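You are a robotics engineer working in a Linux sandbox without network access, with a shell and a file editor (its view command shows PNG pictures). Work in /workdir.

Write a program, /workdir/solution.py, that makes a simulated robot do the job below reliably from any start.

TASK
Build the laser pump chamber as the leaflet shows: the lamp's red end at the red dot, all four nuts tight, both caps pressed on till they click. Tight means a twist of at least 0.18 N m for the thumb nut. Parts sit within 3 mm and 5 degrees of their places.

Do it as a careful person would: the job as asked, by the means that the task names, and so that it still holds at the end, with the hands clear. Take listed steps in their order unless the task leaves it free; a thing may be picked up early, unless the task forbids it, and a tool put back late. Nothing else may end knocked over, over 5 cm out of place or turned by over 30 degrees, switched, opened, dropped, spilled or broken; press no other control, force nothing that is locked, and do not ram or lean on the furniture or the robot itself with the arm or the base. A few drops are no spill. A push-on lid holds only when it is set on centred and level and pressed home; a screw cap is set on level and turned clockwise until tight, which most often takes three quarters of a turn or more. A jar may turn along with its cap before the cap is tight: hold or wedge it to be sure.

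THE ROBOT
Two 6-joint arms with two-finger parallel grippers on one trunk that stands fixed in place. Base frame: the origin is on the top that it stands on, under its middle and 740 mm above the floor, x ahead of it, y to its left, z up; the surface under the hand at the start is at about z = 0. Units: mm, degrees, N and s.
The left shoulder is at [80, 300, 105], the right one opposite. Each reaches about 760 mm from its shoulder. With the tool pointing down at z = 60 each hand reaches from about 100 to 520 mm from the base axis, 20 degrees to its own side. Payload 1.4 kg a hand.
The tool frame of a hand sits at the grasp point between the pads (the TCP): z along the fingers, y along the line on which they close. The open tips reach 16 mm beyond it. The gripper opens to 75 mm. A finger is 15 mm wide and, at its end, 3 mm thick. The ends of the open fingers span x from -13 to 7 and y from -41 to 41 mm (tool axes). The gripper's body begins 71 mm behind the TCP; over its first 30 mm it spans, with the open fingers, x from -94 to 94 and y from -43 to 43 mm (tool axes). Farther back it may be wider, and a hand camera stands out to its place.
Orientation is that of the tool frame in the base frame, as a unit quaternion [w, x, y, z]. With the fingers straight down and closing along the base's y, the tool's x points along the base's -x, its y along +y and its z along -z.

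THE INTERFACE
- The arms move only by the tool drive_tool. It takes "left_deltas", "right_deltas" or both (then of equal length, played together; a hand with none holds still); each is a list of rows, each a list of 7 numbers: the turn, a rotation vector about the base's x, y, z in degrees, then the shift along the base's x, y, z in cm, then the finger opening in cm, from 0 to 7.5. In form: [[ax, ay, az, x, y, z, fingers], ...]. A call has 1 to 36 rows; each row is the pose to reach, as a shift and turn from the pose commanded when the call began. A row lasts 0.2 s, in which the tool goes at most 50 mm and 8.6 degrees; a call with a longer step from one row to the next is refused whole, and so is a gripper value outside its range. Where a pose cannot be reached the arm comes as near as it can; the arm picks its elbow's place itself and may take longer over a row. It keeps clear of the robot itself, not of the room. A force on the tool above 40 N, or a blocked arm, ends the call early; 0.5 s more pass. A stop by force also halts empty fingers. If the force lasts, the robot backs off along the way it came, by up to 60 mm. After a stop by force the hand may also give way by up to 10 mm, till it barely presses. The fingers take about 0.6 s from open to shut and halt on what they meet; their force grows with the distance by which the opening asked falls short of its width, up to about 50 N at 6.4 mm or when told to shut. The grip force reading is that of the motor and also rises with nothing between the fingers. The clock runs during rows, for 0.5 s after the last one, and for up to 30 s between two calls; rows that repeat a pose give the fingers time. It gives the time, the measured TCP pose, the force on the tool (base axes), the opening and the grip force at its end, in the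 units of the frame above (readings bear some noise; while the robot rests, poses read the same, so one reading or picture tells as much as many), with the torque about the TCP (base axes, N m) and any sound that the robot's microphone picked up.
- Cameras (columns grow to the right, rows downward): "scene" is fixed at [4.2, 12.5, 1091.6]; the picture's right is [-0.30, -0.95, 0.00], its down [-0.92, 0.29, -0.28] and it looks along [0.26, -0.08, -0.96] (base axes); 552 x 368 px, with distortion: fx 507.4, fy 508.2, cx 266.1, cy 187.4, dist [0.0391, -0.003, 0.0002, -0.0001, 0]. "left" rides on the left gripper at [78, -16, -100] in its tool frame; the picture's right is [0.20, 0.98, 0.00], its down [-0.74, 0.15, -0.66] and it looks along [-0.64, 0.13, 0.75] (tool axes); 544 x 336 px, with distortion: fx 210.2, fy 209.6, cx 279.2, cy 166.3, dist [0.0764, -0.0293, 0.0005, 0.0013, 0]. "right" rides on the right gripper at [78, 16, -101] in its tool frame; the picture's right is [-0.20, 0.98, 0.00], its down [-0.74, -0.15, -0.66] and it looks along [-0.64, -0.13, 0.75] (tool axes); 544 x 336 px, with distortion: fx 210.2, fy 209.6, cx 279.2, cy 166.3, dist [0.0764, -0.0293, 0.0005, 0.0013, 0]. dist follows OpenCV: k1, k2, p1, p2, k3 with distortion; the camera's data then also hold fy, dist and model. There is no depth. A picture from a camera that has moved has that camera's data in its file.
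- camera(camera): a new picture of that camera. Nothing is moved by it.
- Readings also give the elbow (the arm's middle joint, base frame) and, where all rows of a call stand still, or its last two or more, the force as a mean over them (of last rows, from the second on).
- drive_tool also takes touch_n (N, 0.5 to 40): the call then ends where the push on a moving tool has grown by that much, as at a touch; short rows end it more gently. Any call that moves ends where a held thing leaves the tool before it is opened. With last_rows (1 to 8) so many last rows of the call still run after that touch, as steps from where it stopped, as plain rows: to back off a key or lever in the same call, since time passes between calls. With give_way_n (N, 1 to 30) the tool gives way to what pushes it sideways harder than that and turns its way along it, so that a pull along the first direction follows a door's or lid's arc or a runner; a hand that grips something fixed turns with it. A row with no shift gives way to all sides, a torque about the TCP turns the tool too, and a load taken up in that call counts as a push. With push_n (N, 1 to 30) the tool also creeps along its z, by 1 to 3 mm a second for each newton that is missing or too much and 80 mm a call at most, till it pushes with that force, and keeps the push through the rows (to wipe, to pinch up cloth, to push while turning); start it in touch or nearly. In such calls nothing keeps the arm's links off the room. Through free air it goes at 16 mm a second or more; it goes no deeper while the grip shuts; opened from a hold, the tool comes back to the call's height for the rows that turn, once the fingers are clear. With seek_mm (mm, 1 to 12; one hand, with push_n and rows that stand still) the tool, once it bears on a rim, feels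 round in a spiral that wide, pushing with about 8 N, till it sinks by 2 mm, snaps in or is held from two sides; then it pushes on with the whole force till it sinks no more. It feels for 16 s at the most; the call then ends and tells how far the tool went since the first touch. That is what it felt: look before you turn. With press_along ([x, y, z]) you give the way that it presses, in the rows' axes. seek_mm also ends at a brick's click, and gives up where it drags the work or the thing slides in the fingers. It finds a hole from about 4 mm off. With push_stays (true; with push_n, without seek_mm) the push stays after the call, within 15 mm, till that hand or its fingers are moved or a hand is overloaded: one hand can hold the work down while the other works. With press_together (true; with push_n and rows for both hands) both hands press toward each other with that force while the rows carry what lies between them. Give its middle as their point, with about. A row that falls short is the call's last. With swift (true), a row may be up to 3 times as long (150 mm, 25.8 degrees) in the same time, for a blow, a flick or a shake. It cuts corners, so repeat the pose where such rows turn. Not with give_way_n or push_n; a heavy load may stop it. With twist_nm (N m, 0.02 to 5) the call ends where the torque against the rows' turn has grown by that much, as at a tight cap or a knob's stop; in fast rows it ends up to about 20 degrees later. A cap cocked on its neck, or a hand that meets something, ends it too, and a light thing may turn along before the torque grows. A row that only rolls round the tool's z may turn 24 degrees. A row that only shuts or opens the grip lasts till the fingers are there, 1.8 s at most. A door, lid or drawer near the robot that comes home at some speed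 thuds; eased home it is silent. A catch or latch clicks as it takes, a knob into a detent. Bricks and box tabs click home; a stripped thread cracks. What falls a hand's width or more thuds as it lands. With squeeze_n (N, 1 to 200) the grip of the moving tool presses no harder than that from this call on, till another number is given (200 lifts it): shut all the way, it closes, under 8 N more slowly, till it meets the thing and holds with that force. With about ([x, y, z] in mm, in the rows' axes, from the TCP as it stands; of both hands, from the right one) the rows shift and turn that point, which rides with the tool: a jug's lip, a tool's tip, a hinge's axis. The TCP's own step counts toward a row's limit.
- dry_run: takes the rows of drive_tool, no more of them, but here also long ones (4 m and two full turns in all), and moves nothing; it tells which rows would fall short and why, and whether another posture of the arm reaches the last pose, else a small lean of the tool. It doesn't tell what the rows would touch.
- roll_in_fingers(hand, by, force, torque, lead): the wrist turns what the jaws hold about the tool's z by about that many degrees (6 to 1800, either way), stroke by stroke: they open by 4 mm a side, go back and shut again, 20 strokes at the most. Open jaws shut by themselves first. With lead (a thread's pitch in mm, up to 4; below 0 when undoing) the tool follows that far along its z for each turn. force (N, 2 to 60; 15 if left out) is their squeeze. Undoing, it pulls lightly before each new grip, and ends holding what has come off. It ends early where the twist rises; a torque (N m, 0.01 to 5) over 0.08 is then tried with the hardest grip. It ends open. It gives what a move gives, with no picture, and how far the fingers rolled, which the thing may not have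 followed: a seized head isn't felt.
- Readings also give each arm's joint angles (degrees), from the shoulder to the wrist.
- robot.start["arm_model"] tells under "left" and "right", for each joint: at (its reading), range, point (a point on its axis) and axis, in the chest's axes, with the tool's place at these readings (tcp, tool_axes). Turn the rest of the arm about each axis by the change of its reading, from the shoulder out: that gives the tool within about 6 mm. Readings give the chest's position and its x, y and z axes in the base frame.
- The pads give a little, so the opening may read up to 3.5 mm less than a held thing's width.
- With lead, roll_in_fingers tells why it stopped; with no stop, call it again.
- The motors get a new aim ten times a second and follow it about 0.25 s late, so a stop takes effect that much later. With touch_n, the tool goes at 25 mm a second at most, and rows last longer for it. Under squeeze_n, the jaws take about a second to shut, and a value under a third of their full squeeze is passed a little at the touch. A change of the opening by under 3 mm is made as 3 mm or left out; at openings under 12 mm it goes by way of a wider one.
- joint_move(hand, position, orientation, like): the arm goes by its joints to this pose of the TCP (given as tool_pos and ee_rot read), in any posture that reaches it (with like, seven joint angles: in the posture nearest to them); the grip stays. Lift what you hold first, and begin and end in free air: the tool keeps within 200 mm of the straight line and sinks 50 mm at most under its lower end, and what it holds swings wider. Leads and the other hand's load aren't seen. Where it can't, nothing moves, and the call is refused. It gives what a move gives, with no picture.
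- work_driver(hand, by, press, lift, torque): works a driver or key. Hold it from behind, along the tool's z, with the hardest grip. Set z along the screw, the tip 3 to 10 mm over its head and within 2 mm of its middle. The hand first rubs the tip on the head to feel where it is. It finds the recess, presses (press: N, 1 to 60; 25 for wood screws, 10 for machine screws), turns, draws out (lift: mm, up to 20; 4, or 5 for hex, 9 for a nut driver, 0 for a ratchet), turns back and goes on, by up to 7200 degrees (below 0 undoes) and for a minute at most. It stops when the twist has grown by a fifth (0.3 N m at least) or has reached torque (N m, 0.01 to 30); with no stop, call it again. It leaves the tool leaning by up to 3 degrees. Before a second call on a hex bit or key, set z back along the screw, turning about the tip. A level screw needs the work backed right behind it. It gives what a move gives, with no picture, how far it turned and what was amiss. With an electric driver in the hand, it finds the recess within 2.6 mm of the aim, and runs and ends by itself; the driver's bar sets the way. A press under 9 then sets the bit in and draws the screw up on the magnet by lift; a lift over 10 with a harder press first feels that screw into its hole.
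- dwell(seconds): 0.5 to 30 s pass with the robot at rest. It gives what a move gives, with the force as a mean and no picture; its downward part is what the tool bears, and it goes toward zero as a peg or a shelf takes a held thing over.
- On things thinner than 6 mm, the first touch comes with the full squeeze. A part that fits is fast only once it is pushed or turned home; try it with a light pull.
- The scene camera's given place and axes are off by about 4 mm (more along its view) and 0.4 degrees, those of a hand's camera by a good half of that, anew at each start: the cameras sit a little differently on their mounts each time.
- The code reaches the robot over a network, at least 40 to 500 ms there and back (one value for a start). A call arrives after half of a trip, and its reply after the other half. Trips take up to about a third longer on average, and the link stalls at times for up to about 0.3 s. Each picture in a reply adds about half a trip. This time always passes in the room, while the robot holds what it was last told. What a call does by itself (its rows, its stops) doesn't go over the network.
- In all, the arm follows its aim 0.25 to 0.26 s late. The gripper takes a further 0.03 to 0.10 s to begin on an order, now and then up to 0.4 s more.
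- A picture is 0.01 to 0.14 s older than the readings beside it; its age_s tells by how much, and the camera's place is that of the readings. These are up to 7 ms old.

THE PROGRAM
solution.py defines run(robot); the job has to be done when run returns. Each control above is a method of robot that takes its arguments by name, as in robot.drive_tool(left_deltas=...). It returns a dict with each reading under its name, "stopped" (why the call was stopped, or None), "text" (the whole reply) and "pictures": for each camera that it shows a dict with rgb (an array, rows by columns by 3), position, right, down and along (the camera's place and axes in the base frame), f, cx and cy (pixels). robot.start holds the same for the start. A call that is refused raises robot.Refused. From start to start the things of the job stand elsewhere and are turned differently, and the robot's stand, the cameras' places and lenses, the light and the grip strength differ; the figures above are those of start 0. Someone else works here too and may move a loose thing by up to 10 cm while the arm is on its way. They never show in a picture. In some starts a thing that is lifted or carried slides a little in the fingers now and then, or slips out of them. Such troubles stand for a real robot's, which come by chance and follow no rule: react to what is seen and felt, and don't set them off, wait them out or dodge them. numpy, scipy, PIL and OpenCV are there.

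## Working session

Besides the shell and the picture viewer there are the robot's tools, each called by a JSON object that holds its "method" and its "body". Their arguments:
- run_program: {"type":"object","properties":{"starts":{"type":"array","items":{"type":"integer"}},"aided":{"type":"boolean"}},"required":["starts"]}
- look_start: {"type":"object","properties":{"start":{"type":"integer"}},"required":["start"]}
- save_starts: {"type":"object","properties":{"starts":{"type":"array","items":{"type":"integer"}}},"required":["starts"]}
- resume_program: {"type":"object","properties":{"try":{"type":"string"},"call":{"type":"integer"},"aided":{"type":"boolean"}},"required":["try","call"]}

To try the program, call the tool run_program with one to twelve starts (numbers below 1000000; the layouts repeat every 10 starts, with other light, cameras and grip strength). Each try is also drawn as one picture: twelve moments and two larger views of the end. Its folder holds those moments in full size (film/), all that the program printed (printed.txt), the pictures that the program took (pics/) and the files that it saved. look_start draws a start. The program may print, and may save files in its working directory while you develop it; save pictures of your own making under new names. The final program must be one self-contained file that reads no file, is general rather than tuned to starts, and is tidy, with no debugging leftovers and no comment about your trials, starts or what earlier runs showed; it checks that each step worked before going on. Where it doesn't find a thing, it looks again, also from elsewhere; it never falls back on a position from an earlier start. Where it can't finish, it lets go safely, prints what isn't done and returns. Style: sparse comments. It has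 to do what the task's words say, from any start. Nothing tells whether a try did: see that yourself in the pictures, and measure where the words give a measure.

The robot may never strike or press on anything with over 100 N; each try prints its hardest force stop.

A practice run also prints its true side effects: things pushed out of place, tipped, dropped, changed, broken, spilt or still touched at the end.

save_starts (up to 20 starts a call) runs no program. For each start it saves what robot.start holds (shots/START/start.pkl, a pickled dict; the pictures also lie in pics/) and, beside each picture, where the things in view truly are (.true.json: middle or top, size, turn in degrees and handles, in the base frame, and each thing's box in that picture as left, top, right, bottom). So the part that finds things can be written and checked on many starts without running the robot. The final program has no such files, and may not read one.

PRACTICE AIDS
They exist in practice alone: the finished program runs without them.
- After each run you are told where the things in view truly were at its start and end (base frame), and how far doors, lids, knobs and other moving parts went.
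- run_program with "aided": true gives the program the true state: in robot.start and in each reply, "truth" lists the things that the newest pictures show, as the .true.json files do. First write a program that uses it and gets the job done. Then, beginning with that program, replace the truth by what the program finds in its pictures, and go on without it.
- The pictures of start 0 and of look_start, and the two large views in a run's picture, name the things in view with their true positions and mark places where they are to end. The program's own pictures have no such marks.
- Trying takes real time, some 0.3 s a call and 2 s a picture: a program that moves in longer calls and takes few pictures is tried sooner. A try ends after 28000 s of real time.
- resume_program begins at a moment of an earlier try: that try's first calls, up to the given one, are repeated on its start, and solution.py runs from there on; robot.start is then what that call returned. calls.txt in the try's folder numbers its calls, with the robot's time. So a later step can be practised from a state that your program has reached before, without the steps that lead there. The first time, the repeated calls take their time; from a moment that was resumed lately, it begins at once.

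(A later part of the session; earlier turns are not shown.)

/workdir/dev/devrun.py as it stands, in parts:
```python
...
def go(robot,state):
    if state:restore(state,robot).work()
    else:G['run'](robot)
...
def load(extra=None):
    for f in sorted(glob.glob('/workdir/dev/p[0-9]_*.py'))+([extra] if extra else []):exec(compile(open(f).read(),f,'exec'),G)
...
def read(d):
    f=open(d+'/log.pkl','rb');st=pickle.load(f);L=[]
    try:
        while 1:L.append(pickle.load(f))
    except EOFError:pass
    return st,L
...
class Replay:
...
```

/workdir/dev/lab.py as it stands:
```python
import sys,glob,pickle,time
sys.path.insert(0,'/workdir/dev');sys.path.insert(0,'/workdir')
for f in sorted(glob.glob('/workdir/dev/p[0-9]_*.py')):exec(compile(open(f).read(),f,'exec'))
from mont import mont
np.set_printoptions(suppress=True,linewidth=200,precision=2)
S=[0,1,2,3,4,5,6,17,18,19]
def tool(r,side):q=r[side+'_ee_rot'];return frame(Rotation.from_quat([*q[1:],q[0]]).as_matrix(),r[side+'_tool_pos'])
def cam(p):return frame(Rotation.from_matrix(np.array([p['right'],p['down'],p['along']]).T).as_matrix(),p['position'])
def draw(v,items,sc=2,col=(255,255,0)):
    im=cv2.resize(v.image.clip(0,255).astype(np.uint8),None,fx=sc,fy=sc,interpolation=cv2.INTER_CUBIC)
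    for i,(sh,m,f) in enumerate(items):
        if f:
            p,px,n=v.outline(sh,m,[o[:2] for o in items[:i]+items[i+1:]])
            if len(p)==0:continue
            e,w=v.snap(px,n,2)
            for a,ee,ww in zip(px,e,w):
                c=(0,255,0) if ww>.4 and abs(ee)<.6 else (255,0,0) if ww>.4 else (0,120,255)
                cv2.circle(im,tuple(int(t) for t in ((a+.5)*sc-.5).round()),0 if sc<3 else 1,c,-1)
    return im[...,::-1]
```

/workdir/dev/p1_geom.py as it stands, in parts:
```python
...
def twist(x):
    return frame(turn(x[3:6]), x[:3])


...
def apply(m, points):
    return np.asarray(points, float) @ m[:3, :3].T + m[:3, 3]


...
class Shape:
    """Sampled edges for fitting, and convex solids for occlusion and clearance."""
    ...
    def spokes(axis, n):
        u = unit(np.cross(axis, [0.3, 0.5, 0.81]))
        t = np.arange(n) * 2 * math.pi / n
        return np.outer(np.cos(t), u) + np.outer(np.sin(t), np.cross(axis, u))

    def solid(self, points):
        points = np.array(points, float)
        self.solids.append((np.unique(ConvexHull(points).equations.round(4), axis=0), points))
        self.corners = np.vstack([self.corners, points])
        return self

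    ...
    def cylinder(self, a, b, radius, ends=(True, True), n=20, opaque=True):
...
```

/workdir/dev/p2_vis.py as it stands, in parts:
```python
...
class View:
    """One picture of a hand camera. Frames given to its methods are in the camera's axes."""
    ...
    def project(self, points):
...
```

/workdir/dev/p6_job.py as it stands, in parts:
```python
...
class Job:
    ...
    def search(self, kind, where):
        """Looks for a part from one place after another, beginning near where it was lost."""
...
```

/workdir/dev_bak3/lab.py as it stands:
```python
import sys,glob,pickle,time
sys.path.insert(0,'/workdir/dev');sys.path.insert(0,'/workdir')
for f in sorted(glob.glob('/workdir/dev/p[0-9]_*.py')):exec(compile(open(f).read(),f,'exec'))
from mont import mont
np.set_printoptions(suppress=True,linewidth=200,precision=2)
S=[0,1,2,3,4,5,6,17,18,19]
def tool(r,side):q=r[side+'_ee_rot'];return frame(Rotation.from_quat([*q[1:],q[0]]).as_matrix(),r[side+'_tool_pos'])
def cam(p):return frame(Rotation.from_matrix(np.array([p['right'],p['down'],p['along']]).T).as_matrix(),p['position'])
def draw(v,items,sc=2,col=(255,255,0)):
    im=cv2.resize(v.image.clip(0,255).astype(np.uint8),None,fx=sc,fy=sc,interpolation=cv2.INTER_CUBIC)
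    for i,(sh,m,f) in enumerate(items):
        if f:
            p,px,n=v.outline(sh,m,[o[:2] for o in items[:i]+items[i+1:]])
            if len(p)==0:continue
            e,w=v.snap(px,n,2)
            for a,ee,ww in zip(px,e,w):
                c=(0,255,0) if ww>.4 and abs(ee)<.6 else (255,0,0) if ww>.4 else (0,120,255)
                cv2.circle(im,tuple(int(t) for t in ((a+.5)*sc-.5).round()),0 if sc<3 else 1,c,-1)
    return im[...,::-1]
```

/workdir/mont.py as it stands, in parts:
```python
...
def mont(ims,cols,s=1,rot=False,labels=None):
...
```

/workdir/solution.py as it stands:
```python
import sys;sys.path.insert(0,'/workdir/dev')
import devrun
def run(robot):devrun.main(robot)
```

```bash
cd /workdir && cat dev/devrun.py; cat dev/d1.py; cat dev/tr.py; cat dev/x4.py; cat mont.py; ls runs/019_start0; grep -v "^$" runs/019_start0/notes.txt | tail -120 | cut -c1-220
```

```text
"""dev wrapper: loads the pieces, logs every call for offline replay"""
import sys,glob,pickle,time,os,traceback,numpy as np,cv2
sys.path.insert(0,'/workdir/dev');sys.path.insert(0,'/workdir')
import types
MOD=sys.modules['job']=types.ModuleType('job');G=MOD.__dict__;N=[0];N0=[0];SAVE=[None]
np.set_printoptions(suppress=True,linewidth=220,precision=2)
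def fmt(a):
    if isinstance(a,(float,np.floating)):return f'{a:.2f}'
    if isinstance(a,np.ndarray):return '['+' '.join(f'{x:.1f}' for x in a.ravel())+']'
    if isinstance(a,tuple):return '('+' '.join(fmt(x) for x in a)+')'
    return str(a)
LOG=[]
def note(*a):LOG.append(f'#{N[0]} '+' '.join(fmt(x) for x in a))
def draw(v,items,sc=2):
    im=cv2.resize(v.image.clip(0,255).astype(np.uint8),None,fx=sc,fy=sc,interpolation=cv2.INTER_CUBIC)
    for i,(sh,m,f) in enumerate(items):
        if f:
            p,px,n=v.outline(sh,m,[o[:2] for o in items[:i]+items[i+1:]])
            if len(p)==0:continue
            e,w=v.snap(px,n,2)
            for a,ee,ww in zip(px,e,w):
                c=(0,255,0) if ww>.4 and abs(ee)<.6 else (255,0,0) if ww>.4 else (0,120,255)
                cv2.circle(im,tuple(int(t) for t in ((a+.5)*sc-.5).round()),1,c,-1)
    return im[::-1,::-1,::-1]
SHOT=[None]
def shot(v,items):
    if SHOT[0]:cv2.imwrite(f'{SHOT[0]}/{N[0]:04d}_{len(LOG)}.jpg',draw(v,items))
class P(pickle.Pickler):
    def persistent_id(s,o):
        if isinstance(o,G['Kind']):return o.name
        if isinstance(o,(Rec,Replay)):return 'robot'
def checkpoint(job):
    note('CHECKPOINT')
    if SAVE[0]:P(open(f'{SAVE[0]}/state_{N[0]}.pkl','wb')).dump(job)
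def restore(path,robot):
    kinds={k.name:k for k in list(G.values())+list(G['CAPS'].values()) if isinstance(k,G['Kind'])};kinds['robot']=robot
    u=type('U',(pickle.Unpickler,),{'persistent_load':lambda s,n:kinds[n]})(open(path,'rb'))
    N[0]=N0[0]=int(path.split('_')[-1][:-4]);job=u.load()
    if 'patch' in G:G['patch'](job)
    return job
def go(robot,state):
    if state:restore(state,robot).work()
    else:G['run'](robot)
LAST=[None]
NAMES={'saddle':'saddle','clamp':'clamp','flat reflector':'flat','arched reflector':'arched','laser rod':'laser rod','lamp':'lamp','cover':'cover','thumb nut':'thumb nut','blue cap':'blue port','orange cap':'orange port'}
def truth(view,kind,pose):
    T=[t for t in (LAST[0] or []) if NAMES[kind.name] in t['name']]
    if not T:return ''
    p=(view.pose@[0,0,110,1])[:3] if pose is None else (pose@np.r_[(kind.points.min(0)+kind.points.max(0))/2,1])[:3]
    t=min(T,key=lambda t:np.linalg.norm(t['centre']-p))
    return 'T'+(fmt(np.array(t['centre'])) if pose is None else 'err'+fmt(p-t['centre']))+f"y{t['yaw']:.0f}t{t['tilt']}"
G.update(truth=truth,checkpoint=checkpoint,note=note,shot=shot,print=lambda *a:(note('PRINT',*a),print(*a)))
def load(extra=None):
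    for f in sorted(glob.glob('/workdir/dev/p[0-9]_*.py'))+([extra] if extra else []):exec(compile(open(f).read(),f,'exec'),G)
class Rec:
    def __init__(s,r):
        s.r=r;s.start=r.start;s.Refused=r.Refused;s.f=open('log.pkl','wb');pickle.dump(dict(r.start),s.f)
    def __getattr__(s,name):
        def call(**k):
            N[0]+=1
            try:o=getattr(s.r,name)(**k)
            except s.Refused as e:pickle.dump((name,k,str(e)),s.f);note('REFUSED',e);raise
            pickle.dump((name,k,dict(o)),s.f);s.f.flush();LAST[0]=o.get('truth');open('notes.txt','w').write('\n'.join(LOG)+'\n');return o
        return call
def read(d):
    f=open(d+'/log.pkl','rb');st=pickle.load(f);L=[]
    try:
        while 1:L.append(pickle.load(f))
    except EOFError:pass
    return st,L
class End(BaseException):pass
class Replay:
    class Refused(Exception):pass
    def __init__(s,d,upto=1e9):s.start,s.L=read(d);s.upto=upto
    def __getattr__(s,name):
        def call(**k):
            i=N[0]-N0[0]
            if i>=len(s.L) or N[0]>=s.upto or s.L[i][0]!=name:raise End()
            o=s.L[i][2];N[0]+=1
            if isinstance(o,str):raise s.Refused(o)
            LAST[0]=o.get('truth')
            return o
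        return call
def main(robot,extra=None,state=None):
    load(extra);t=time.process_time();SAVE[0]='.'
    if state:state=glob.glob('/workdir/runs/%s*/state_%d.pkl'%state)[0];open('from.txt','w').write(state)
    try:go(Rec(robot),state)
    except Exception:note(traceback.format_exc());print(traceback.format_exc()[-600:])
    finally:note('cpu',time.process_time()-t);open('notes.txt','w').write('\n'.join(LOG)+'\n')
if __name__=='__main__':
    load();os.system('rm -rf /tmp/shots;mkdir -p /tmp/shots');SHOT[0]='/tmp/shots'
    d=sys.argv[1];state=open(d+'/from.txt').read() if os.path.exists(d+'/from.txt') else None
    R=Replay(d,int(sys.argv[2]) if len(sys.argv)>2 else 1e9)
    if len(sys.argv)>3:
        n0=int(state.split('_')[-1][:-4]) if state else 0
        c=[n for n in sorted(int(f.split('_')[-1][:-4]) for f in glob.glob(d+'/state_*.pkl')) if n<int(sys.argv[3])]
        if c:state=f'{d}/state_{c[-1]}.pkl';R.L=R.L[c[-1]-n0:]
    try:go(R,state)
    except End:pass
    finally:open('/tmp/notes.txt','w').write('\n'.join(LOG)+'\n')
import sys;sys.path.insert(0,'/workdir/dev')
import devrun,numpy as np
st,L=devrun.read(sys.argv[1])
a,b=int(sys.argv[2]),int(sys.argv[3])
np.set_printoptions(suppress=True,linewidth=220,precision=1)
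import os
n0=int(open(sys.argv[1]+'/from.txt').read().split('_')[-1][:-4]) if os.path.exists(sys.argv[1]+'/from.txt') else 0
for i,(n,k,r) in enumerate(L,n0+1):
    if a<=i<=b:
        if isinstance(r,str): print(i,n,'REFUSED',r);continue
        if n=='dry_run':print(i,'dry',r['text'][:150]);continue
        if n=='camera':print(i,'camera',k);continue
        side='left' if 'left_deltas' in k or k.get('hand')=='left' else 'right'
        rows=k.get(side+'_deltas')
        print(i,n,side,len(rows) if rows else '',np.array(rows[-1]) if rows else '',{x:y for x,y in k.items() if 'deltas' not in x},'t',r['clock'],'pos',np.array(r[side+'_tool_pos']),'F',np.array(r[side+'_contact_force']),'M',r[side+'_moment'],'gap',r[side+'_finger_gap'],'q',np.array(r[side+'_joint angles']) if len(sys.argv)>4 else '',(r['stopped'] or '')[:110],{x:y for x,y in r.items() if not x.startswith(('left','right','chest')) and x not in ('stopped','text','clock','truth','pictures')} or '')
        if len(sys.argv)>4 and sys.argv[4]=='t':print('    ',r['text'][:int(sys.argv[5]) if len(sys.argv)>5 else 300].replace('\n',' | '))
import sys,os,glob;sys.path.insert(0,'/workdir/dev')
import devrun
# tr.py run name from to : truth of things in replies
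d=glob.glob('runs/'+sys.argv[1]+'*')[0];st,L=devrun.read(d)
n0=int(open(d+'/from.txt').read().split('_')[-1][:-4]) if os.path.exists(d+'/from.txt') else 0
for i,(n,k,r) in enumerate(L,n0+1):
    if int(sys.argv[3])<=i<=int(sys.argv[4]) and n=='camera':
        T=[t for t in r.get('truth',[]) if sys.argv[2] in t['name']]
        if len(sys.argv)>5:print(i,T)
        else:print(i,[(t['centre'],t['yaw'],t['tilt'],t['foot_top_z']) for t in T if t['centre'][2]>float(os.environ.get('Z',-9))])
def work(self):
    table=self.table;arm=self.arms[0];seat=table.seats[9]
    nut=table.base@seat.local
    grasp=at(0,0,3)@tool_pose(0,0,.5,0,5)@at(0,0,-16)
    T=lambda a:nut@at(0,0,2,a)@grasp
    self.travel(arm,raised(T(74),25),40)
    arm.line(T(74))
    for sq,tw in ((30,.2),(30,.25),(200,.25),(200,.3),(200,.4),(200,None)):
        arm.grip(36);arm.line(T(74));arm.grip(0,squeeze_n=sq)
        note('grip',sq,tw,arm.reply['right_grip_force'],arm.reply['right_moment'])
        if tw:
            arm.drive(arm.near([T(74-2*i) for i in range(1,30)]),twist_nm=tw)
            note('  turned',offset(arm.pose,T(74)),arm.reply['right_moment'],arm.force,arm.stopped,[l for l in arm.text.split('\n') if 'sound' in l])
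        else:
            for i in range(1,10):
                arm.drive(arm.near([T(74-3*i)]*2),in_touch=True)
                note('  turned',3*i,offset(arm.pose,T(74)),arm.reply['right_moment'],arm.force,arm.stopped,[l for l in arm.text.split('\n') if 'sound' in l])
        arm.look()
    arm.grip(40);arm.line(raised(arm.pose,25))
    for seat in self.table.seats[13:]:
        if seat.found is None:checkpoint(self);self.install(seat)
    checkpoint(self)
Job.work=work
import sys,cv2,numpy as np
def mont(ims,cols,s=1,rot=False,labels=None):
    o=[]
    for i,im in enumerate(ims):
        if rot: im=im[::-1,::-1]
        im=cv2.resize(np.ascontiguousarray(im),None,fx=s,fy=s,interpolation=cv2.INTER_CUBIC if s>1 else cv2.INTER_AREA)
        if labels: cv2.putText(im,str(labels[i]),(3,14),0,0.5,(0,255,255),1)
        o.append(im)
    h=max(i.shape[0] for i in o);w=max(i.shape[1] for i in o)
    o=[cv2.copyMakeBorder(i,0,h-i.shape[0],0,w-i.shape[1],0) for i in o]
    while len(o)%cols:o.append(o[0]*0)
    return np.vstack([np.hstack(o[i:i+cols]) for i in range(0,len(o),cols)])
if __name__=='__main__':
    out,cols,s,rot=sys.argv[1],int(sys.argv[2]),float(sys.argv[3]),int(sys.argv[4])
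    fs=sys.argv[5:]
    cv2.imwrite(out,mont([cv2.imread(f) for f in fs],cols,s,rot,[f.split('/')[-1][:-4] for f in fs]))
calls.txt
film
film.png
log.pkl
notes.txt
pics
printed.txt
solution.py
state_113.pkl
state_137.pkl
state_159.pkl
state_185.pkl
state_210.pkl
state_237.pkl
state_260.pkl
state_285.pkl
state_309.pkl
state_334.pkl
state_357.pkl
state_38.pkl
state_386.pkl
state_61.pkl
state_88.pkl
#270 hold thumb nut 0.64 [-0.7 0.0 -0.1 0.0 0.7 -0.0] 24.20 Terr[0.6 -0.7 0.3]y-119t1
#273 hold thumb nut 0.84 [-0.2 -0.1 0.4 -0.1 2.0 0.0] 24.20 Terr[4.3 -0.5 -0.7]y-45t1
#273   BLOCKED 7.62 87.17
#275   down 9.20 [-1.5 -0.3 -8.1 -0.2 0.4 0.3]
#276   rub 9.20 [-1.7 -0.9 -7.9 -0.8 1.1 -0.0]
#277   rub 9.20 [-1.9 0.8 -7.7 -0.5 1.0 0.1]
#278   rub 9.20 [-0.7 -0.0 -4.4 -0.2 -0.1 0.0]
#279   home [0.2 -1.1 -4.2 -0.4 0.1 -0.0]
#279   window 26 3
#282   pulled 1.62
#285 REFUSED row 26 steps farther than a row can; nothing moved
#285 PRINT Trouble with the far right thumb nut: a move was refused: row 26 steps farther than a row can; nothing moved.
#285 CHECKPOINT
#287 plan thumb nut 3.56 left 0.04 [0.0 0.0 19.0] -75.00 -1.26
#289 refit thumb nut 0.54 1.00 0.94 [2.7 -0.1 0.5 -0.1 -0.0 -0.0] Terr[7.1 -1.1 -0.0]y-65t0
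#292 refit thumb nut 0.45 1.00 0.95 [0.0 -1.4 0.3 0.0 -0.0 0.0] Terr[7.1 -2.5 0.3]y-65t0
#295 gripped [3.2 -3.0 1.2 -0.8 -1.1 0.2] [-0.4 -0.1 1.4 0.1 0.0 -0.2] 24.50
#297   wide [0.7 -0.1 0.3 -0.0 -0.9 -0.0] 0.49 [-0.5 0.2 3.4 0.1 5.9 -0.0] 0.66
#297 hold thumb nut 0.66 [-0.5 0.2 3.4 0.1 5.9 -0.0] 24.50 Terr[7.6 -3.7 -2.1]y-65t1
#300 hold thumb nut 0.73 [0.2 0.0 0.2 -0.0 -0.5 0.0] 24.40 Terr[7.9 1.8 -2.0]y11t7
#302   down 9.20 [-0.9 0.2 -5.3 0.2 0.3 -0.1]
#303   home [-1.1 0.6 -3.8 0.3 0.4 -0.1]
#303   window 26 3
#306   pulled 1.64
#309 REFUSED row 26 steps farther than a row can; nothing moved
#309 PRINT Trouble with the near left thumb nut: a move was refused: row 26 steps farther than a row can; nothing moved.
#309 CHECKPOINT
#310 plan thumb nut 7.08 left 20.00 [-1.4 5.3 19.9] -75.00 13.74
#313 refit thumb nut 0.58 1.00 0.95 [-1.5 1.3 0.2 -0.1 -0.1 -0.0] Terr[2.4 -2.0 -0.6]y-90t0
#316 refit thumb nut 0.42 1.00 0.96 [0.8 1.1 -1.2 0.0 0.0 -0.0] Terr[3.2 -0.9 -1.8]y-90t0
#319 gripped [-1.3 -0.4 -1.3 0.1 0.1 -0.1] [0.4 0.4 -3.6 0.1 -0.0 -0.0] 24.40
#321   wide [-2.2 -0.1 -0.9 -0.0 -0.7 0.0] 0.49 [-3.9 -0.0 0.6 0.0 3.2 -0.0] 0.66
#321 hold thumb nut 0.66 [-3.9 -0.0 0.6 0.0 3.2 -0.0] 24.40 Terr[4.0 -5.4 -2.9]y-89t1
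#324 hold thumb nut 0.74 [0.0 0.0 0.1 -0.0 0.3 0.0] 24.40 Terr[8.1 1.6 -1.4]y0t3
#326   down 9.20 [0.4 0.8 -8.1 -0.1 0.1 0.2]
#327   rub 9.20 [-1.4 0.3 -5.2 0.0 0.6 -0.1]
#328   home [-1.4 -0.0 -4.1 0.1 0.3 0.2]
#328   window 26 3
#331   pulled 2.91
#334 REFUSED row 26 steps farther than a row can; nothing moved
#334 PRINT Trouble with the far left thumb nut: a move was refused: row 26 steps farther than a row can; nothing moved.
#334 CHECKPOINT
#336 plan thumb nut 2.91 right 0.02 [-0.0 0.0 19.0] 0.00 103.74
#338 refit thumb nut 0.74 1.00 0.95 [-0.7 1.1 0.5 0.0 -0.0 -0.0] Terr[1.0 0.2 -1.0]y-78t0
#341 refit thumb nut 0.61 1.00 0.95 [-0.1 -0.1 0.3 -0.0 -0.0 -0.0] Terr[0.9 0.1 -0.7]y-78t0
#343 gripped [-0.1 -0.4 -2.5 0.0 0.1 -0.1] [-0.3 0.1 1.9 -0.0 -0.2 0.1] 24.40
#345 hold thumb nut 0.68 [-1.2 0.0 -0.6 0.1 0.1 0.0] 24.40 Terr[0.3 0.2 0.6]y-77t0
#348 hold thumb nut 0.75 [-0.2 0.0 -0.0 0.0 0.1 0.0] 24.40 Terr[4.4 0.7 0.2]y27t0
#348   BLOCKED 0.23 86.81
#350   down 9.20 [0.4 -0.5 -6.1 -0.2 0.1 -0.3]
#351   home [0.4 -0.5 -5.7 -0.3 0.2 -0.3]
#351   window 26 2
#354   pulled 2.52
#357 REFUSED row 26 steps farther than a row can; nothing moved
#357 PRINT Trouble with the near right thumb nut: a move was refused: row 26 steps farther than a row can; nothing moved.
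#357 CHECKPOINT
#359 plan blue cap 3.02 left 0.05 [0.0 0.0 22.0] -29.99 43.74
#361 refit blue cap 0.61 1.00 0.86 [-0.8 -1.7 -0.5 -0.0 -0.0 -0.0] Terr[6.5 -1.3 -2.2]y-98t0
#364 refit blue cap 0.59 1.00 0.90 [0.9 -0.6 0.4 0.0 -0.0 0.0] Terr[7.4 -2.0 -1.7]y-98t0
#367 gripped [0.3 0.8 -0.3 -0.1 0.0 0.1] [1.1 0.5 1.9 -0.1 -0.4 -0.1] 16.60
#369 hold blue cap 0.69 [-0.6 -0.0 -0.0 -0.0 -0.5 -0.0] 16.60 Terr[7.8 -1.9 -2.3]y-98t0
#372 hold blue cap 0.66 [-0.3 -0.0 0.1 0.0 -0.1 0.0] 16.60 Terr[7.5 0.6 -2.5]y-24t0
#374   down 14.00 [-1.1 -0.5 -11.9 -0.1 0.1 -0.4]
#375   rub 14.00 [-0.2 0.5 -10.9 0.3 0.5 -0.1]
#376   rub 14.00 [-0.7 -1.0 -4.5 -0.5 0.1 -0.0]
#377   home [-0.3 -0.5 -0.9 -0.5 0.1 -0.1]
#378   press 8.50 [-0.3 -2.7 1.9 -1.1 -0.2 -0.1] [-1.1 0.8 7.5]
#379   press 14.00 [-0.3 -4.3 2.9 -0.6 0.0 -0.1] [1.6 -0.6 12.8]
#380   press 19.50 [0.2 -5.7 4.2 -0.3 0.0 0.1] [0.9 -1.5 16.8]
#381 EVENT snap None False
#381   press 25.00 [1.2 -6.3 6.3 -0.2 -0.2 0.0] [0.2 -2.8 20.6]
#386 refit blue cap 0.45 1.00 0.93 [0.9 1.4 -0.2 -0.2 -0.2 0.0] Terr[7.7 1.8 -1.0]y-24t0
#386 PLACED blue cap 0.45 False [0.9 1.4 -0.2 -0.2 -0.2 0.0] T[363.0 107.0 32.0]y-24t0
#386 CHECKPOINT
#387 plan orange cap 5.79 left 15.02 [-3.6 2.1 22.9] -30.00 -106.26
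#389 refit orange cap 0.64 1.00 0.89 [-0.5 2.0 -0.0 -0.0 -0.1 0.0] Terr[7.2 1.0 -1.0]y-112t0
#392 refit orange cap 0.49 1.00 0.89 [0.2 -0.1 0.5 0.0 -0.0 0.0] Terr[7.4 0.9 -0.5]y-112t0
#394 gripped [-1.4 0.2 -0.1 0.2 0.2 -0.1] [-0.0 -0.9 0.8 -0.3 -0.0 -0.1] 16.80
#396 hold orange cap 0.55 [-1.0 0.1 -0.4 0.0 1.0 -0.0] 16.80 Terr[8.7 -0.3 1.2]y-112t1
#397 arrived [-0.9 -0.1 9.9 -1.4 -1.4 -0.2] [4.7 -7.6 1.8]
#399   wide [1.1 0.1 0.4 0.0 -0.7 -0.0] 0.40 [-2.5 -0.0 4.8 0.0 3.9 -0.0] 0.51
#399 hold orange cap 0.51 [-2.5 -0.0 4.8 0.0 3.9 -0.0] 16.80 Terr[2.3 -4.5 -4.9]y172t3
#401   down 14.00 [1.1 0.2 -10.1 -0.3 -0.0 0.2]
#403   home [-1.1 1.0 -8.2 0.6 0.6 0.1]
#404   AGAIN Terr[-0.6 -5.7 -5.5]y172t5
#408   wide [0.0 0.0 0.0 0.0 0.0 0.0] 0.00 [0.0 0.0 0.0 0.0 0.0 0.0] 0.00
#408 hold orange cap 0.00 [0.0 0.0 0.0 0.0 0.0 0.0] 16.80 Terr[1.6 -4.7 -3.2]y172t1
#410   down 14.00 [1.3 -0.7 -8.9 -0.2 -0.1 -0.1]
#411   home [-0.5 0.0 -7.8 0.5 0.5 -0.1]
#412   AGAIN Terr[-0.3 -4.7 -5.9]y172t6
#416   wide [0.0 0.0 0.0 0.0 0.0 0.0] 0.00 [0.0 0.0 0.0 0.0 0.0 0.0] 0.00
#416 hold orange cap 0.00 [0.0 0.0 0.0 0.0 0.0 0.0] 16.80 Terr[2.4 -4.3 -3.5]y173t0
#418   down 14.00 [0.5 1.0 -10.3 -0.0 0.2 0.1]
#420   home [0.2 3.2 -8.1 1.1 0.3 0.1]
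#421   AGAIN Terr[0.0 -5.0 -5.5]y173t6
#425   wide [0.0 0.0 0.0 0.0 0.0 0.0] 0.00 [0.0 0.0 0.0 0.0 0.0 0.0] 0.00
#425 hold orange cap 0.00 [0.0 0.0 0.0 0.0 0.0 0.0] 16.80 Terr[2.9 -5.1 -3.1]y172t1
#427   down 14.00 [0.2 0.1 -9.2 0.0 -0.2 0.2]
#428   home [-1.7 0.4 -8.0 0.7 0.6 0.0]
#429   AGAIN Terr[-0.1 -5.1 -5.7]y173t6
#431 PRINT Trouble with the orange cap: the orange cap does not go into its seat.
#437 plan orange cap 5.78 left 15.10 [-3.6 2.1 22.9] -30.00 -106.26
#440 refit orange cap 0.71 1.00 0.89 [-2.8 2.9 -0.7 -0.1 -0.1 -0.0] Terr[7.6 -0.2 -1.2]y-110t0
#443 refit orange cap 0.50 1.00 0.89 [0.6 0.1 0.0 -0.0 -0.0 -0.0] Terr[8.1 -0.0 -1.1]y-110t0
#446 gripped [-0.3 0.3 -2.7 -0.0 -0.0 0.1] [-0.1 -0.1 1.6 -0.1 -0.1 0.0] 16.90
#448 hold orange cap 0.55 [-0.4 0.1 -0.3 0.0 1.2 -0.0] 16.90 Terr[9.1 -0.3 -0.2]y-110t1
#451   wide [0.8 0.0 0.3 -0.0 -0.8 0.0] 0.48 [1.4 0.1 0.2 0.0 5.3 -0.0] 0.57
#451 hold orange cap 0.57 [1.4 0.1 0.2 0.0 5.3 -0.0] 16.90 Terr[3.4 -0.3 -2.4]y174t3
#451   BLOCKED 21.29 41.17
#453   down 14.00 [0.6 0.3 -9.1 -0.2 -0.0 -0.0]
#454   home [0.6 1.0 -2.3 0.2 0.0 0.1]
#455   press 8.50 [0.9 -0.8 2.1 -0.5 -0.5 -0.1] [0.2 -0.3 4.9]
#456   press 14.00 [1.4 -2.2 4.5 -0.6 -0.0 -0.2] [1.5 -3.4 12.7]
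#457   press 19.50 [2.0 -3.2 6.5 -0.3 -0.1 -0.2] [-0.1 -1.5 14.7]
#458 EVENT snap None False
#458   press 25.00 [3.5 -4.4 10.4 -0.4 -0.4 -0.0] [2.1 -3.7 19.7]
#463 refit orange cap 0.00 1.00 0.01 [0.0 0.0 0.0 0.0 0.0 0.0] Terr[2.1 0.4 -0.8]y175t0
#463 PLACED orange cap 0 False [0.0 -0.0 0.0 0.0 0.0 -0.0] T[363.0 -107.0 32.0]y175t0
#465 PRINT Not done: []
#465 cpu 40.26
```

View /workdir/start0/pics/000_scene.png

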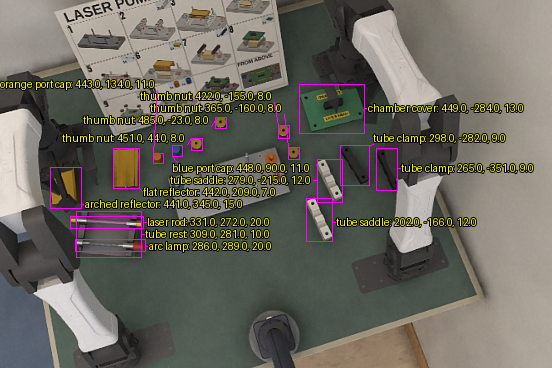

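```bash
cd /workdir && cat > dev/build.py <<'EOF'
"""concatenate the pieces into solution.py without the dev-only calls"""
import ast,glob,re,sys
DEV={'note','shot','checkpoint'}
src=''.join(open(f).read() for f in sorted(glob.glob('/workdir/dev/p[0-9]_*.py')))
def dev(n):
    if isinstance(n,ast.Expr) and isinstance(n.value,ast.Call) and getattr(n.value.func,'id',None) in DEV:return True
    return isinstance(n,(ast.If,ast.For)) and not n.orelse and all(dev(b) for b in n.body)
drop=set()
for n in ast.walk(ast.parse(src)):
    if isinstance(n,ast.stmt) and dev(n):drop|=set(range(n.lineno,n.end_lineno+1))
out=''.join(l for i,l in enumerate(src.splitlines(True),1) if i not in drop)
ast.parse(out)
assert not re.search(r'\b(note|shot|checkpoint|truth)\(',out)
open(sys.argv[1] if len(sys.argv)>1 else '/workdir/solution.py','w').write(out)
print(len(out.splitlines()),'lines; longest',max(map(len,out.splitlines())))
EOF
python3 dev/build.py /tmp/sol.py; python3 -m pyflakes /tmp/sol.py 2>&1 | head
cat > dev/collect.py <<'EOF'
# collect.py out.pkl runs... : replays and keeps (run, call, kind name, view, frame, hiding) of each shot
import sys;sys.path.insert(0,'/workdir/dev')
import devrun,pickle,os,numpy as np
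devrun.load();G=devrun.G
K={id(k.shape):k.name for k in list(G.values())+list(G['CAPS'].values()) if isinstance(k,G['Kind'])};K[id(G['BASE'])]='base'
OUT=[]
for d in sys.argv[2:]:
    def shot(v,items):
        OUT.append((d,devrun.N[0],dict(image=v.image.astype(np.uint8),free=v.free,focal=v.focal,centre=v.centre,dist=v.dist,pose=v.pose,gap=v.gap),[(K[id(s)],m,f) for s,m,f in items]))
    G['shot']=shot;devrun.N[0]=0;devrun.N0[0]=0
    try:devrun.go(devrun.Replay(d),None)
    except devrun.End:pass
pickle.dump(OUT,open(sys.argv[1],'wb'));print(len(OUT))
EOF
export OMP_NUM_THREADS=1; time python3 dev/collect.py /tmp/shots19.pkl runs/019_start0 runs/019_start2 2>&1 | tail -1
```

```text
1341 lines; longest 129
python3.13: No module named pyflakes
job.Retry: the thumb nut slipped out of the fingers
real	1m12.080s
user	1m10.556s
sys	0m0.585s
```

```bash
cd /workdir && sed -i 's/except devrun.End:pass/except (devrun.End,Exception):pass/' dev/collect.py && export OMP_NUM_THREADS=1; (python3 dev/collect.py /tmp/s0.pkl runs/019_start0 2>&1 | tail -1) & (python3 dev/collect.py /tmp/s2.pkl runs/019_start2 2>&1 | tail -1); wait
cat > /tmp/z1.py <<'EOF'
exec(open('/workdir/dev/lab.py').read())
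S=pickle.load(open('/tmp/s0.pkl','rb'))+pickle.load(open('/tmp/s2.pkl','rb'))
def mk(d):
    v=View.__new__(View);v.__dict__.update(d);v.image=v.image.astype(np.float32);return v
ims=[];lab=[]
for d,n,v,items in S:
    if items[0][0] in('thumb nut','blue cap','orange cap'):
        v=mk(v);m=items[0][1];p=v.project(apply(m,[[0,0,9]]))[0].astype(int)
        im=cv2.copyMakeBorder(v.image,60,60,60,60,0)[p[1]+26:p[1]+94,p[0]+26:p[0]+94]
        ims.append(im.astype(np.uint8)[::-1,::-1,::-1]);lab.append(f'{d[-1]}:{n}')
print(len(ims))
k=list(range(0,len(ims),max(1,len(ims)//18)))[:18]
cv2.imwrite('/workdir/v/a.png',mont([ims[i] for i in k],6,3.6,False,[lab[i] for i in k]))
EOF
python3 /tmp/z1.py
```

```text
66
87
44
```

View /workdir/v/a.png

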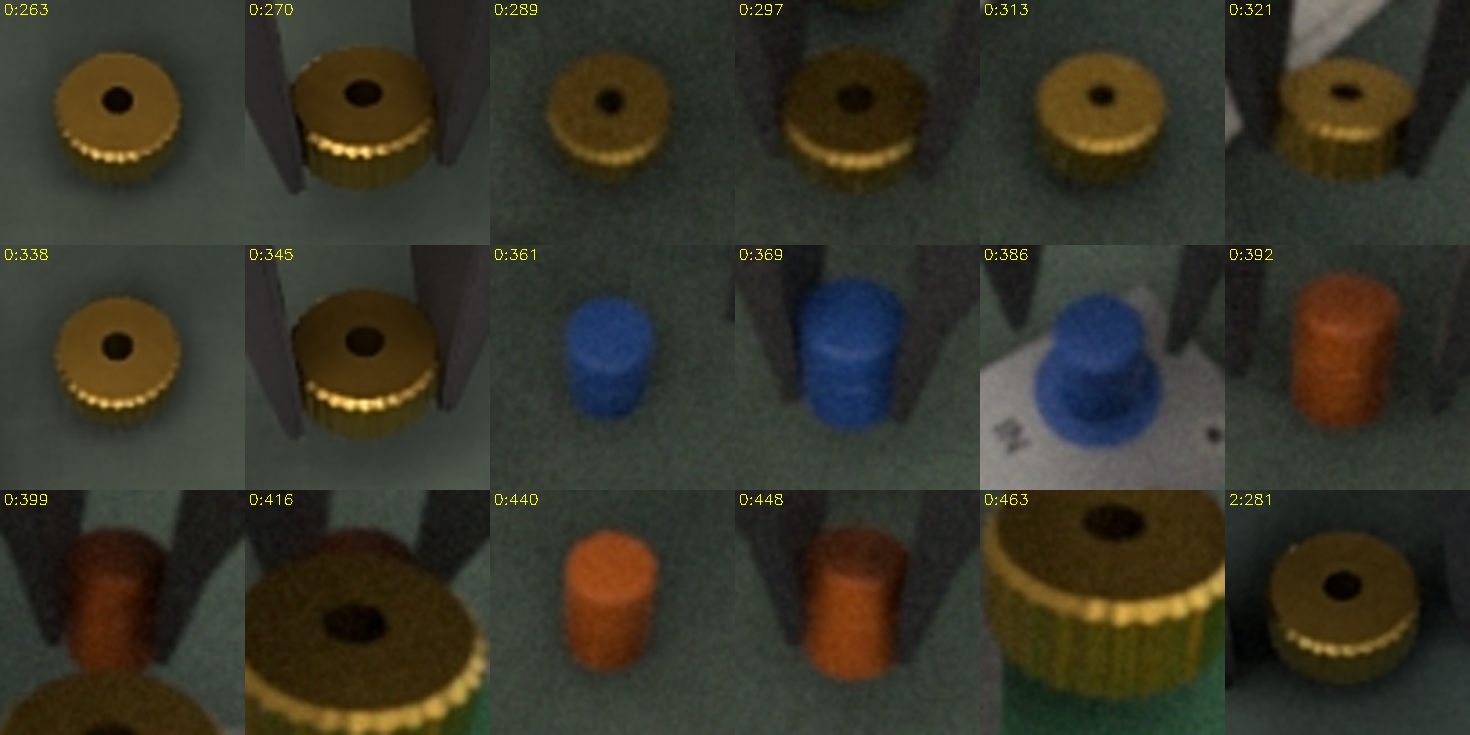

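```bash
cd /workdir && cat > /tmp/z2.py <<'EOF'
exec(open('/workdir/dev/lab.py').read())
S=pickle.load(open('/tmp/s0.pkl','rb'))+pickle.load(open('/tmp/s2.pkl','rb'))
def mk(d):
    v=View.__new__(View);v.__dict__.update(d);v.image=v.image.astype(np.float32);return v
def ring(s,z,r,n,n1,n2):
    e=s.spokes(UP,n);s.samples=np.vstack([s.samples]+[np.r_[z*UP+r*a,np.cross(UP,a),n1[0]*a+n1[1]*UP,n2[0]*a+n2[1]*UP] for a in e])
def nut(p):
    R,r1,z1,z0,r0,h=p;s=Shape(2);c=(.707,.707)
    ring(s,15,r1,28,(0,1),c);ring(s,z1,R,28,(1,0),(1,0));ring(s,z0,r0,28,(1,0),(0,-1));s.ring((0,0,15),h,16)
    s.tubes.append((np.array([0,0,5.]),np.array([0,0,13.]),R,4))
    s.solid([z*UP+r*e for z,r in((z0,r0),(z1,R),(15,r1)) for e in s.spokes(UP,12)])
    return s.cylinder((0,0,0),(0,0,4),6.5,(False,False))
def cap(p):
    R,r1,z1,z0,r0=p;s=Shape(2);c=(.707,.707)
    ring(s,z1,r1,24,(0,1),(1,0));ring(s,z0,r0,24,(1,0),(0,-1))
    s.tubes.append((np.array([0,0,1.]),np.array([0,0,20.]),R,10))
    return s.solid([z*UP+r*e for z,r in((z0,r0),(z1,r1)) for e in s.spokes(UP,12)])
which=sys.argv[1]
D=[(mk(v),items[0][1],(d[-1],n)) for d,n,v,items in S if items[0][0].endswith(which) and (d[-1],n) not in [('0',x) for x in(297,300,321,324,386,399,408,416,425,451,463)]]
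def score(s,show=0):
    o=[]
    for v,m,n in D:
        x,sh=v.fit(lambda x:[(s,m@twist(np.r_[x,0]),True)],[1,1,1,.5,.5],(3,2,2));o.append(sh)
        if show:print(n,round(sh,2),x)
    return np.mean(o)
f,p,old=(nut,np.array([12.9,11.5,13.6,4,12.8,3.2]),NUT.shape) if which=='nut' else (cap,np.array([8.9,8.5,21.6,.3,8.6]),CAPS['blue'].shape)
print(len(D),'old',score(old));best=score(f(p));print(best)
for st in(.4,.4,.2,.2,.1):
    for i in range(len(p)):
        for d in(st,-st):
            q=p.copy();q[i]+=d;s=score(f(q))
            if s>best:best,p=s,q;break
    print(best,p)
score(f(p),1)
EOF
export OMP_NUM_THREADS=1; python3 /tmp/z2.py nut > /tmp/o1 & python3 /tmp/z2.py cap > /tmp/o2; wait; cat /tmp/o1 /tmp/o2
```

```text
23 old 0.6546550143473165
0.6755591456260561
0.7611166585512971 [12.9 11.9 13.6  4.4 12.8  3.2]
0.76539912527825 [12.9 11.9 13.6  4.8 12.8  3.2]
0.76539912527825 [12.9 11.9 13.6  4.8 12.8  3.2]
0.76539912527825 [12.9 11.9 13.6  4.8 12.8  3.2]
0.771747174260242 [12.9 12.  13.5  4.7 12.8  3.1]
('0', 263) 0.77 [ 0.49  0.02  0.19 -0.03  0.05]
('0', 266) 0.83 [ 0.45  0.03  0.06 -0.01  0.16]
('0', 270) 0.9 [ 0.12  0.02 -0.04 -0.03  0.  ]
('0', 273) 0.88 [-0.59 -0.03  0.38  0.04 -0.39]
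('0', 289) 0.58 [ 0.22 -0.5   0.21  0.03  0.02]
('0', 292) 0.57 [0.2  0.08 0.43 0.02 0.05]
('0', 313) 0.59 [ 0.3  -0.77  0.17  0.16  0.07]
('0', 316) 0.59 [-0.41 -0.61 -0.14  0.29  0.02]
('0', 338) 0.76 [ 0.35 -0.02  0.35 -0.03  0.06]
('0', 341) 0.74 [ 0.54 -0.09  0.01  0.03  0.11]
('0', 345) 0.87 [ 0.35  0.05  0.19 -0.02  0.07]
('0', 348) 0.92 [ 0.16  0.02  0.19 -0.    0.05]
('2', 278) 0.72 [ 0.38  0.22  0.29 -0.04  0.02]
('2', 281) 0.76 [-0.31 -0.17  0.82 -0.02 -0.07]
('2', 286) 0.84 [ 0.19  0.11 -0.16 -0.17  0.16]
('2', 289) 0.86 [ 0.37  0.32 -0.2  -0.2   0.21]
('2', 302) 0.76 [ 0.31 -0.01  0.32  0.01  0.  ]
('2', 305) 0.74 [ 0.83  0.07 -0.22  0.01  0.19]
('2', 310) 0.85 [ 0.87  0.13 -0.3   0.    0.27]
('2', 314) 0.76 [-0.29  0.25  0.36 -0.03 -0.03]
('2', 317) 0.79 [-0.17  0.43  0.15 -0.14  0.02]
('2', 321) 0.81 [-0.18  0.46 -0.1  -0.19 -0.09]
('2', 324) 0.87 [-0.25  0.58 -0.23 -0.25 -0.07]
10 old 0.6030346892356209
0.6112371085932398
0.6463308403505741 [ 8.9  8.9 21.2 -0.1  8.6]
0.6463308403505741 [ 8.9  8.9 21.2 -0.1  8.6]
0.6489213718751476 [ 9.1  8.9 21.2  0.1  8.6]
0.6489213718751476 [ 9.1  8.9 21.2  0.1  8.6]
0.6505765845586088 [ 9.   8.9 21.2  0.1  8.6]
('0', 361) 0.6 [ 0.   -0.05  0.34  0.02  0.09]
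('0', 364) 0.62 [-0.12 -0.03  0.56 -0.    0.09]
('0', 369) 0.66 [0.11 0.21 0.4  0.04 0.09]
('0', 372) 0.71 [0.05 0.29 0.15 0.01 0.1 ]
('0', 389) 0.74 [ 0.54 -0.23  0.25 -0.02 -0.14]
('0', 392) 0.6 [ 0.53 -0.19  0.58  0.07 -0.16]
('0', 396) 0.57 [-0.1  -0.07 -0.26 -0.   -0.01]
('0', 440) 0.76 [ 0.17 -0.13  0.41 -0.1   0.04]
('0', 443) 0.6 [ 0.43 -0.24  0.37 -0.07 -0.02]
('0', 448) 0.63 [-0.21  0.19 -0.14 -0.02 -0.04]
```

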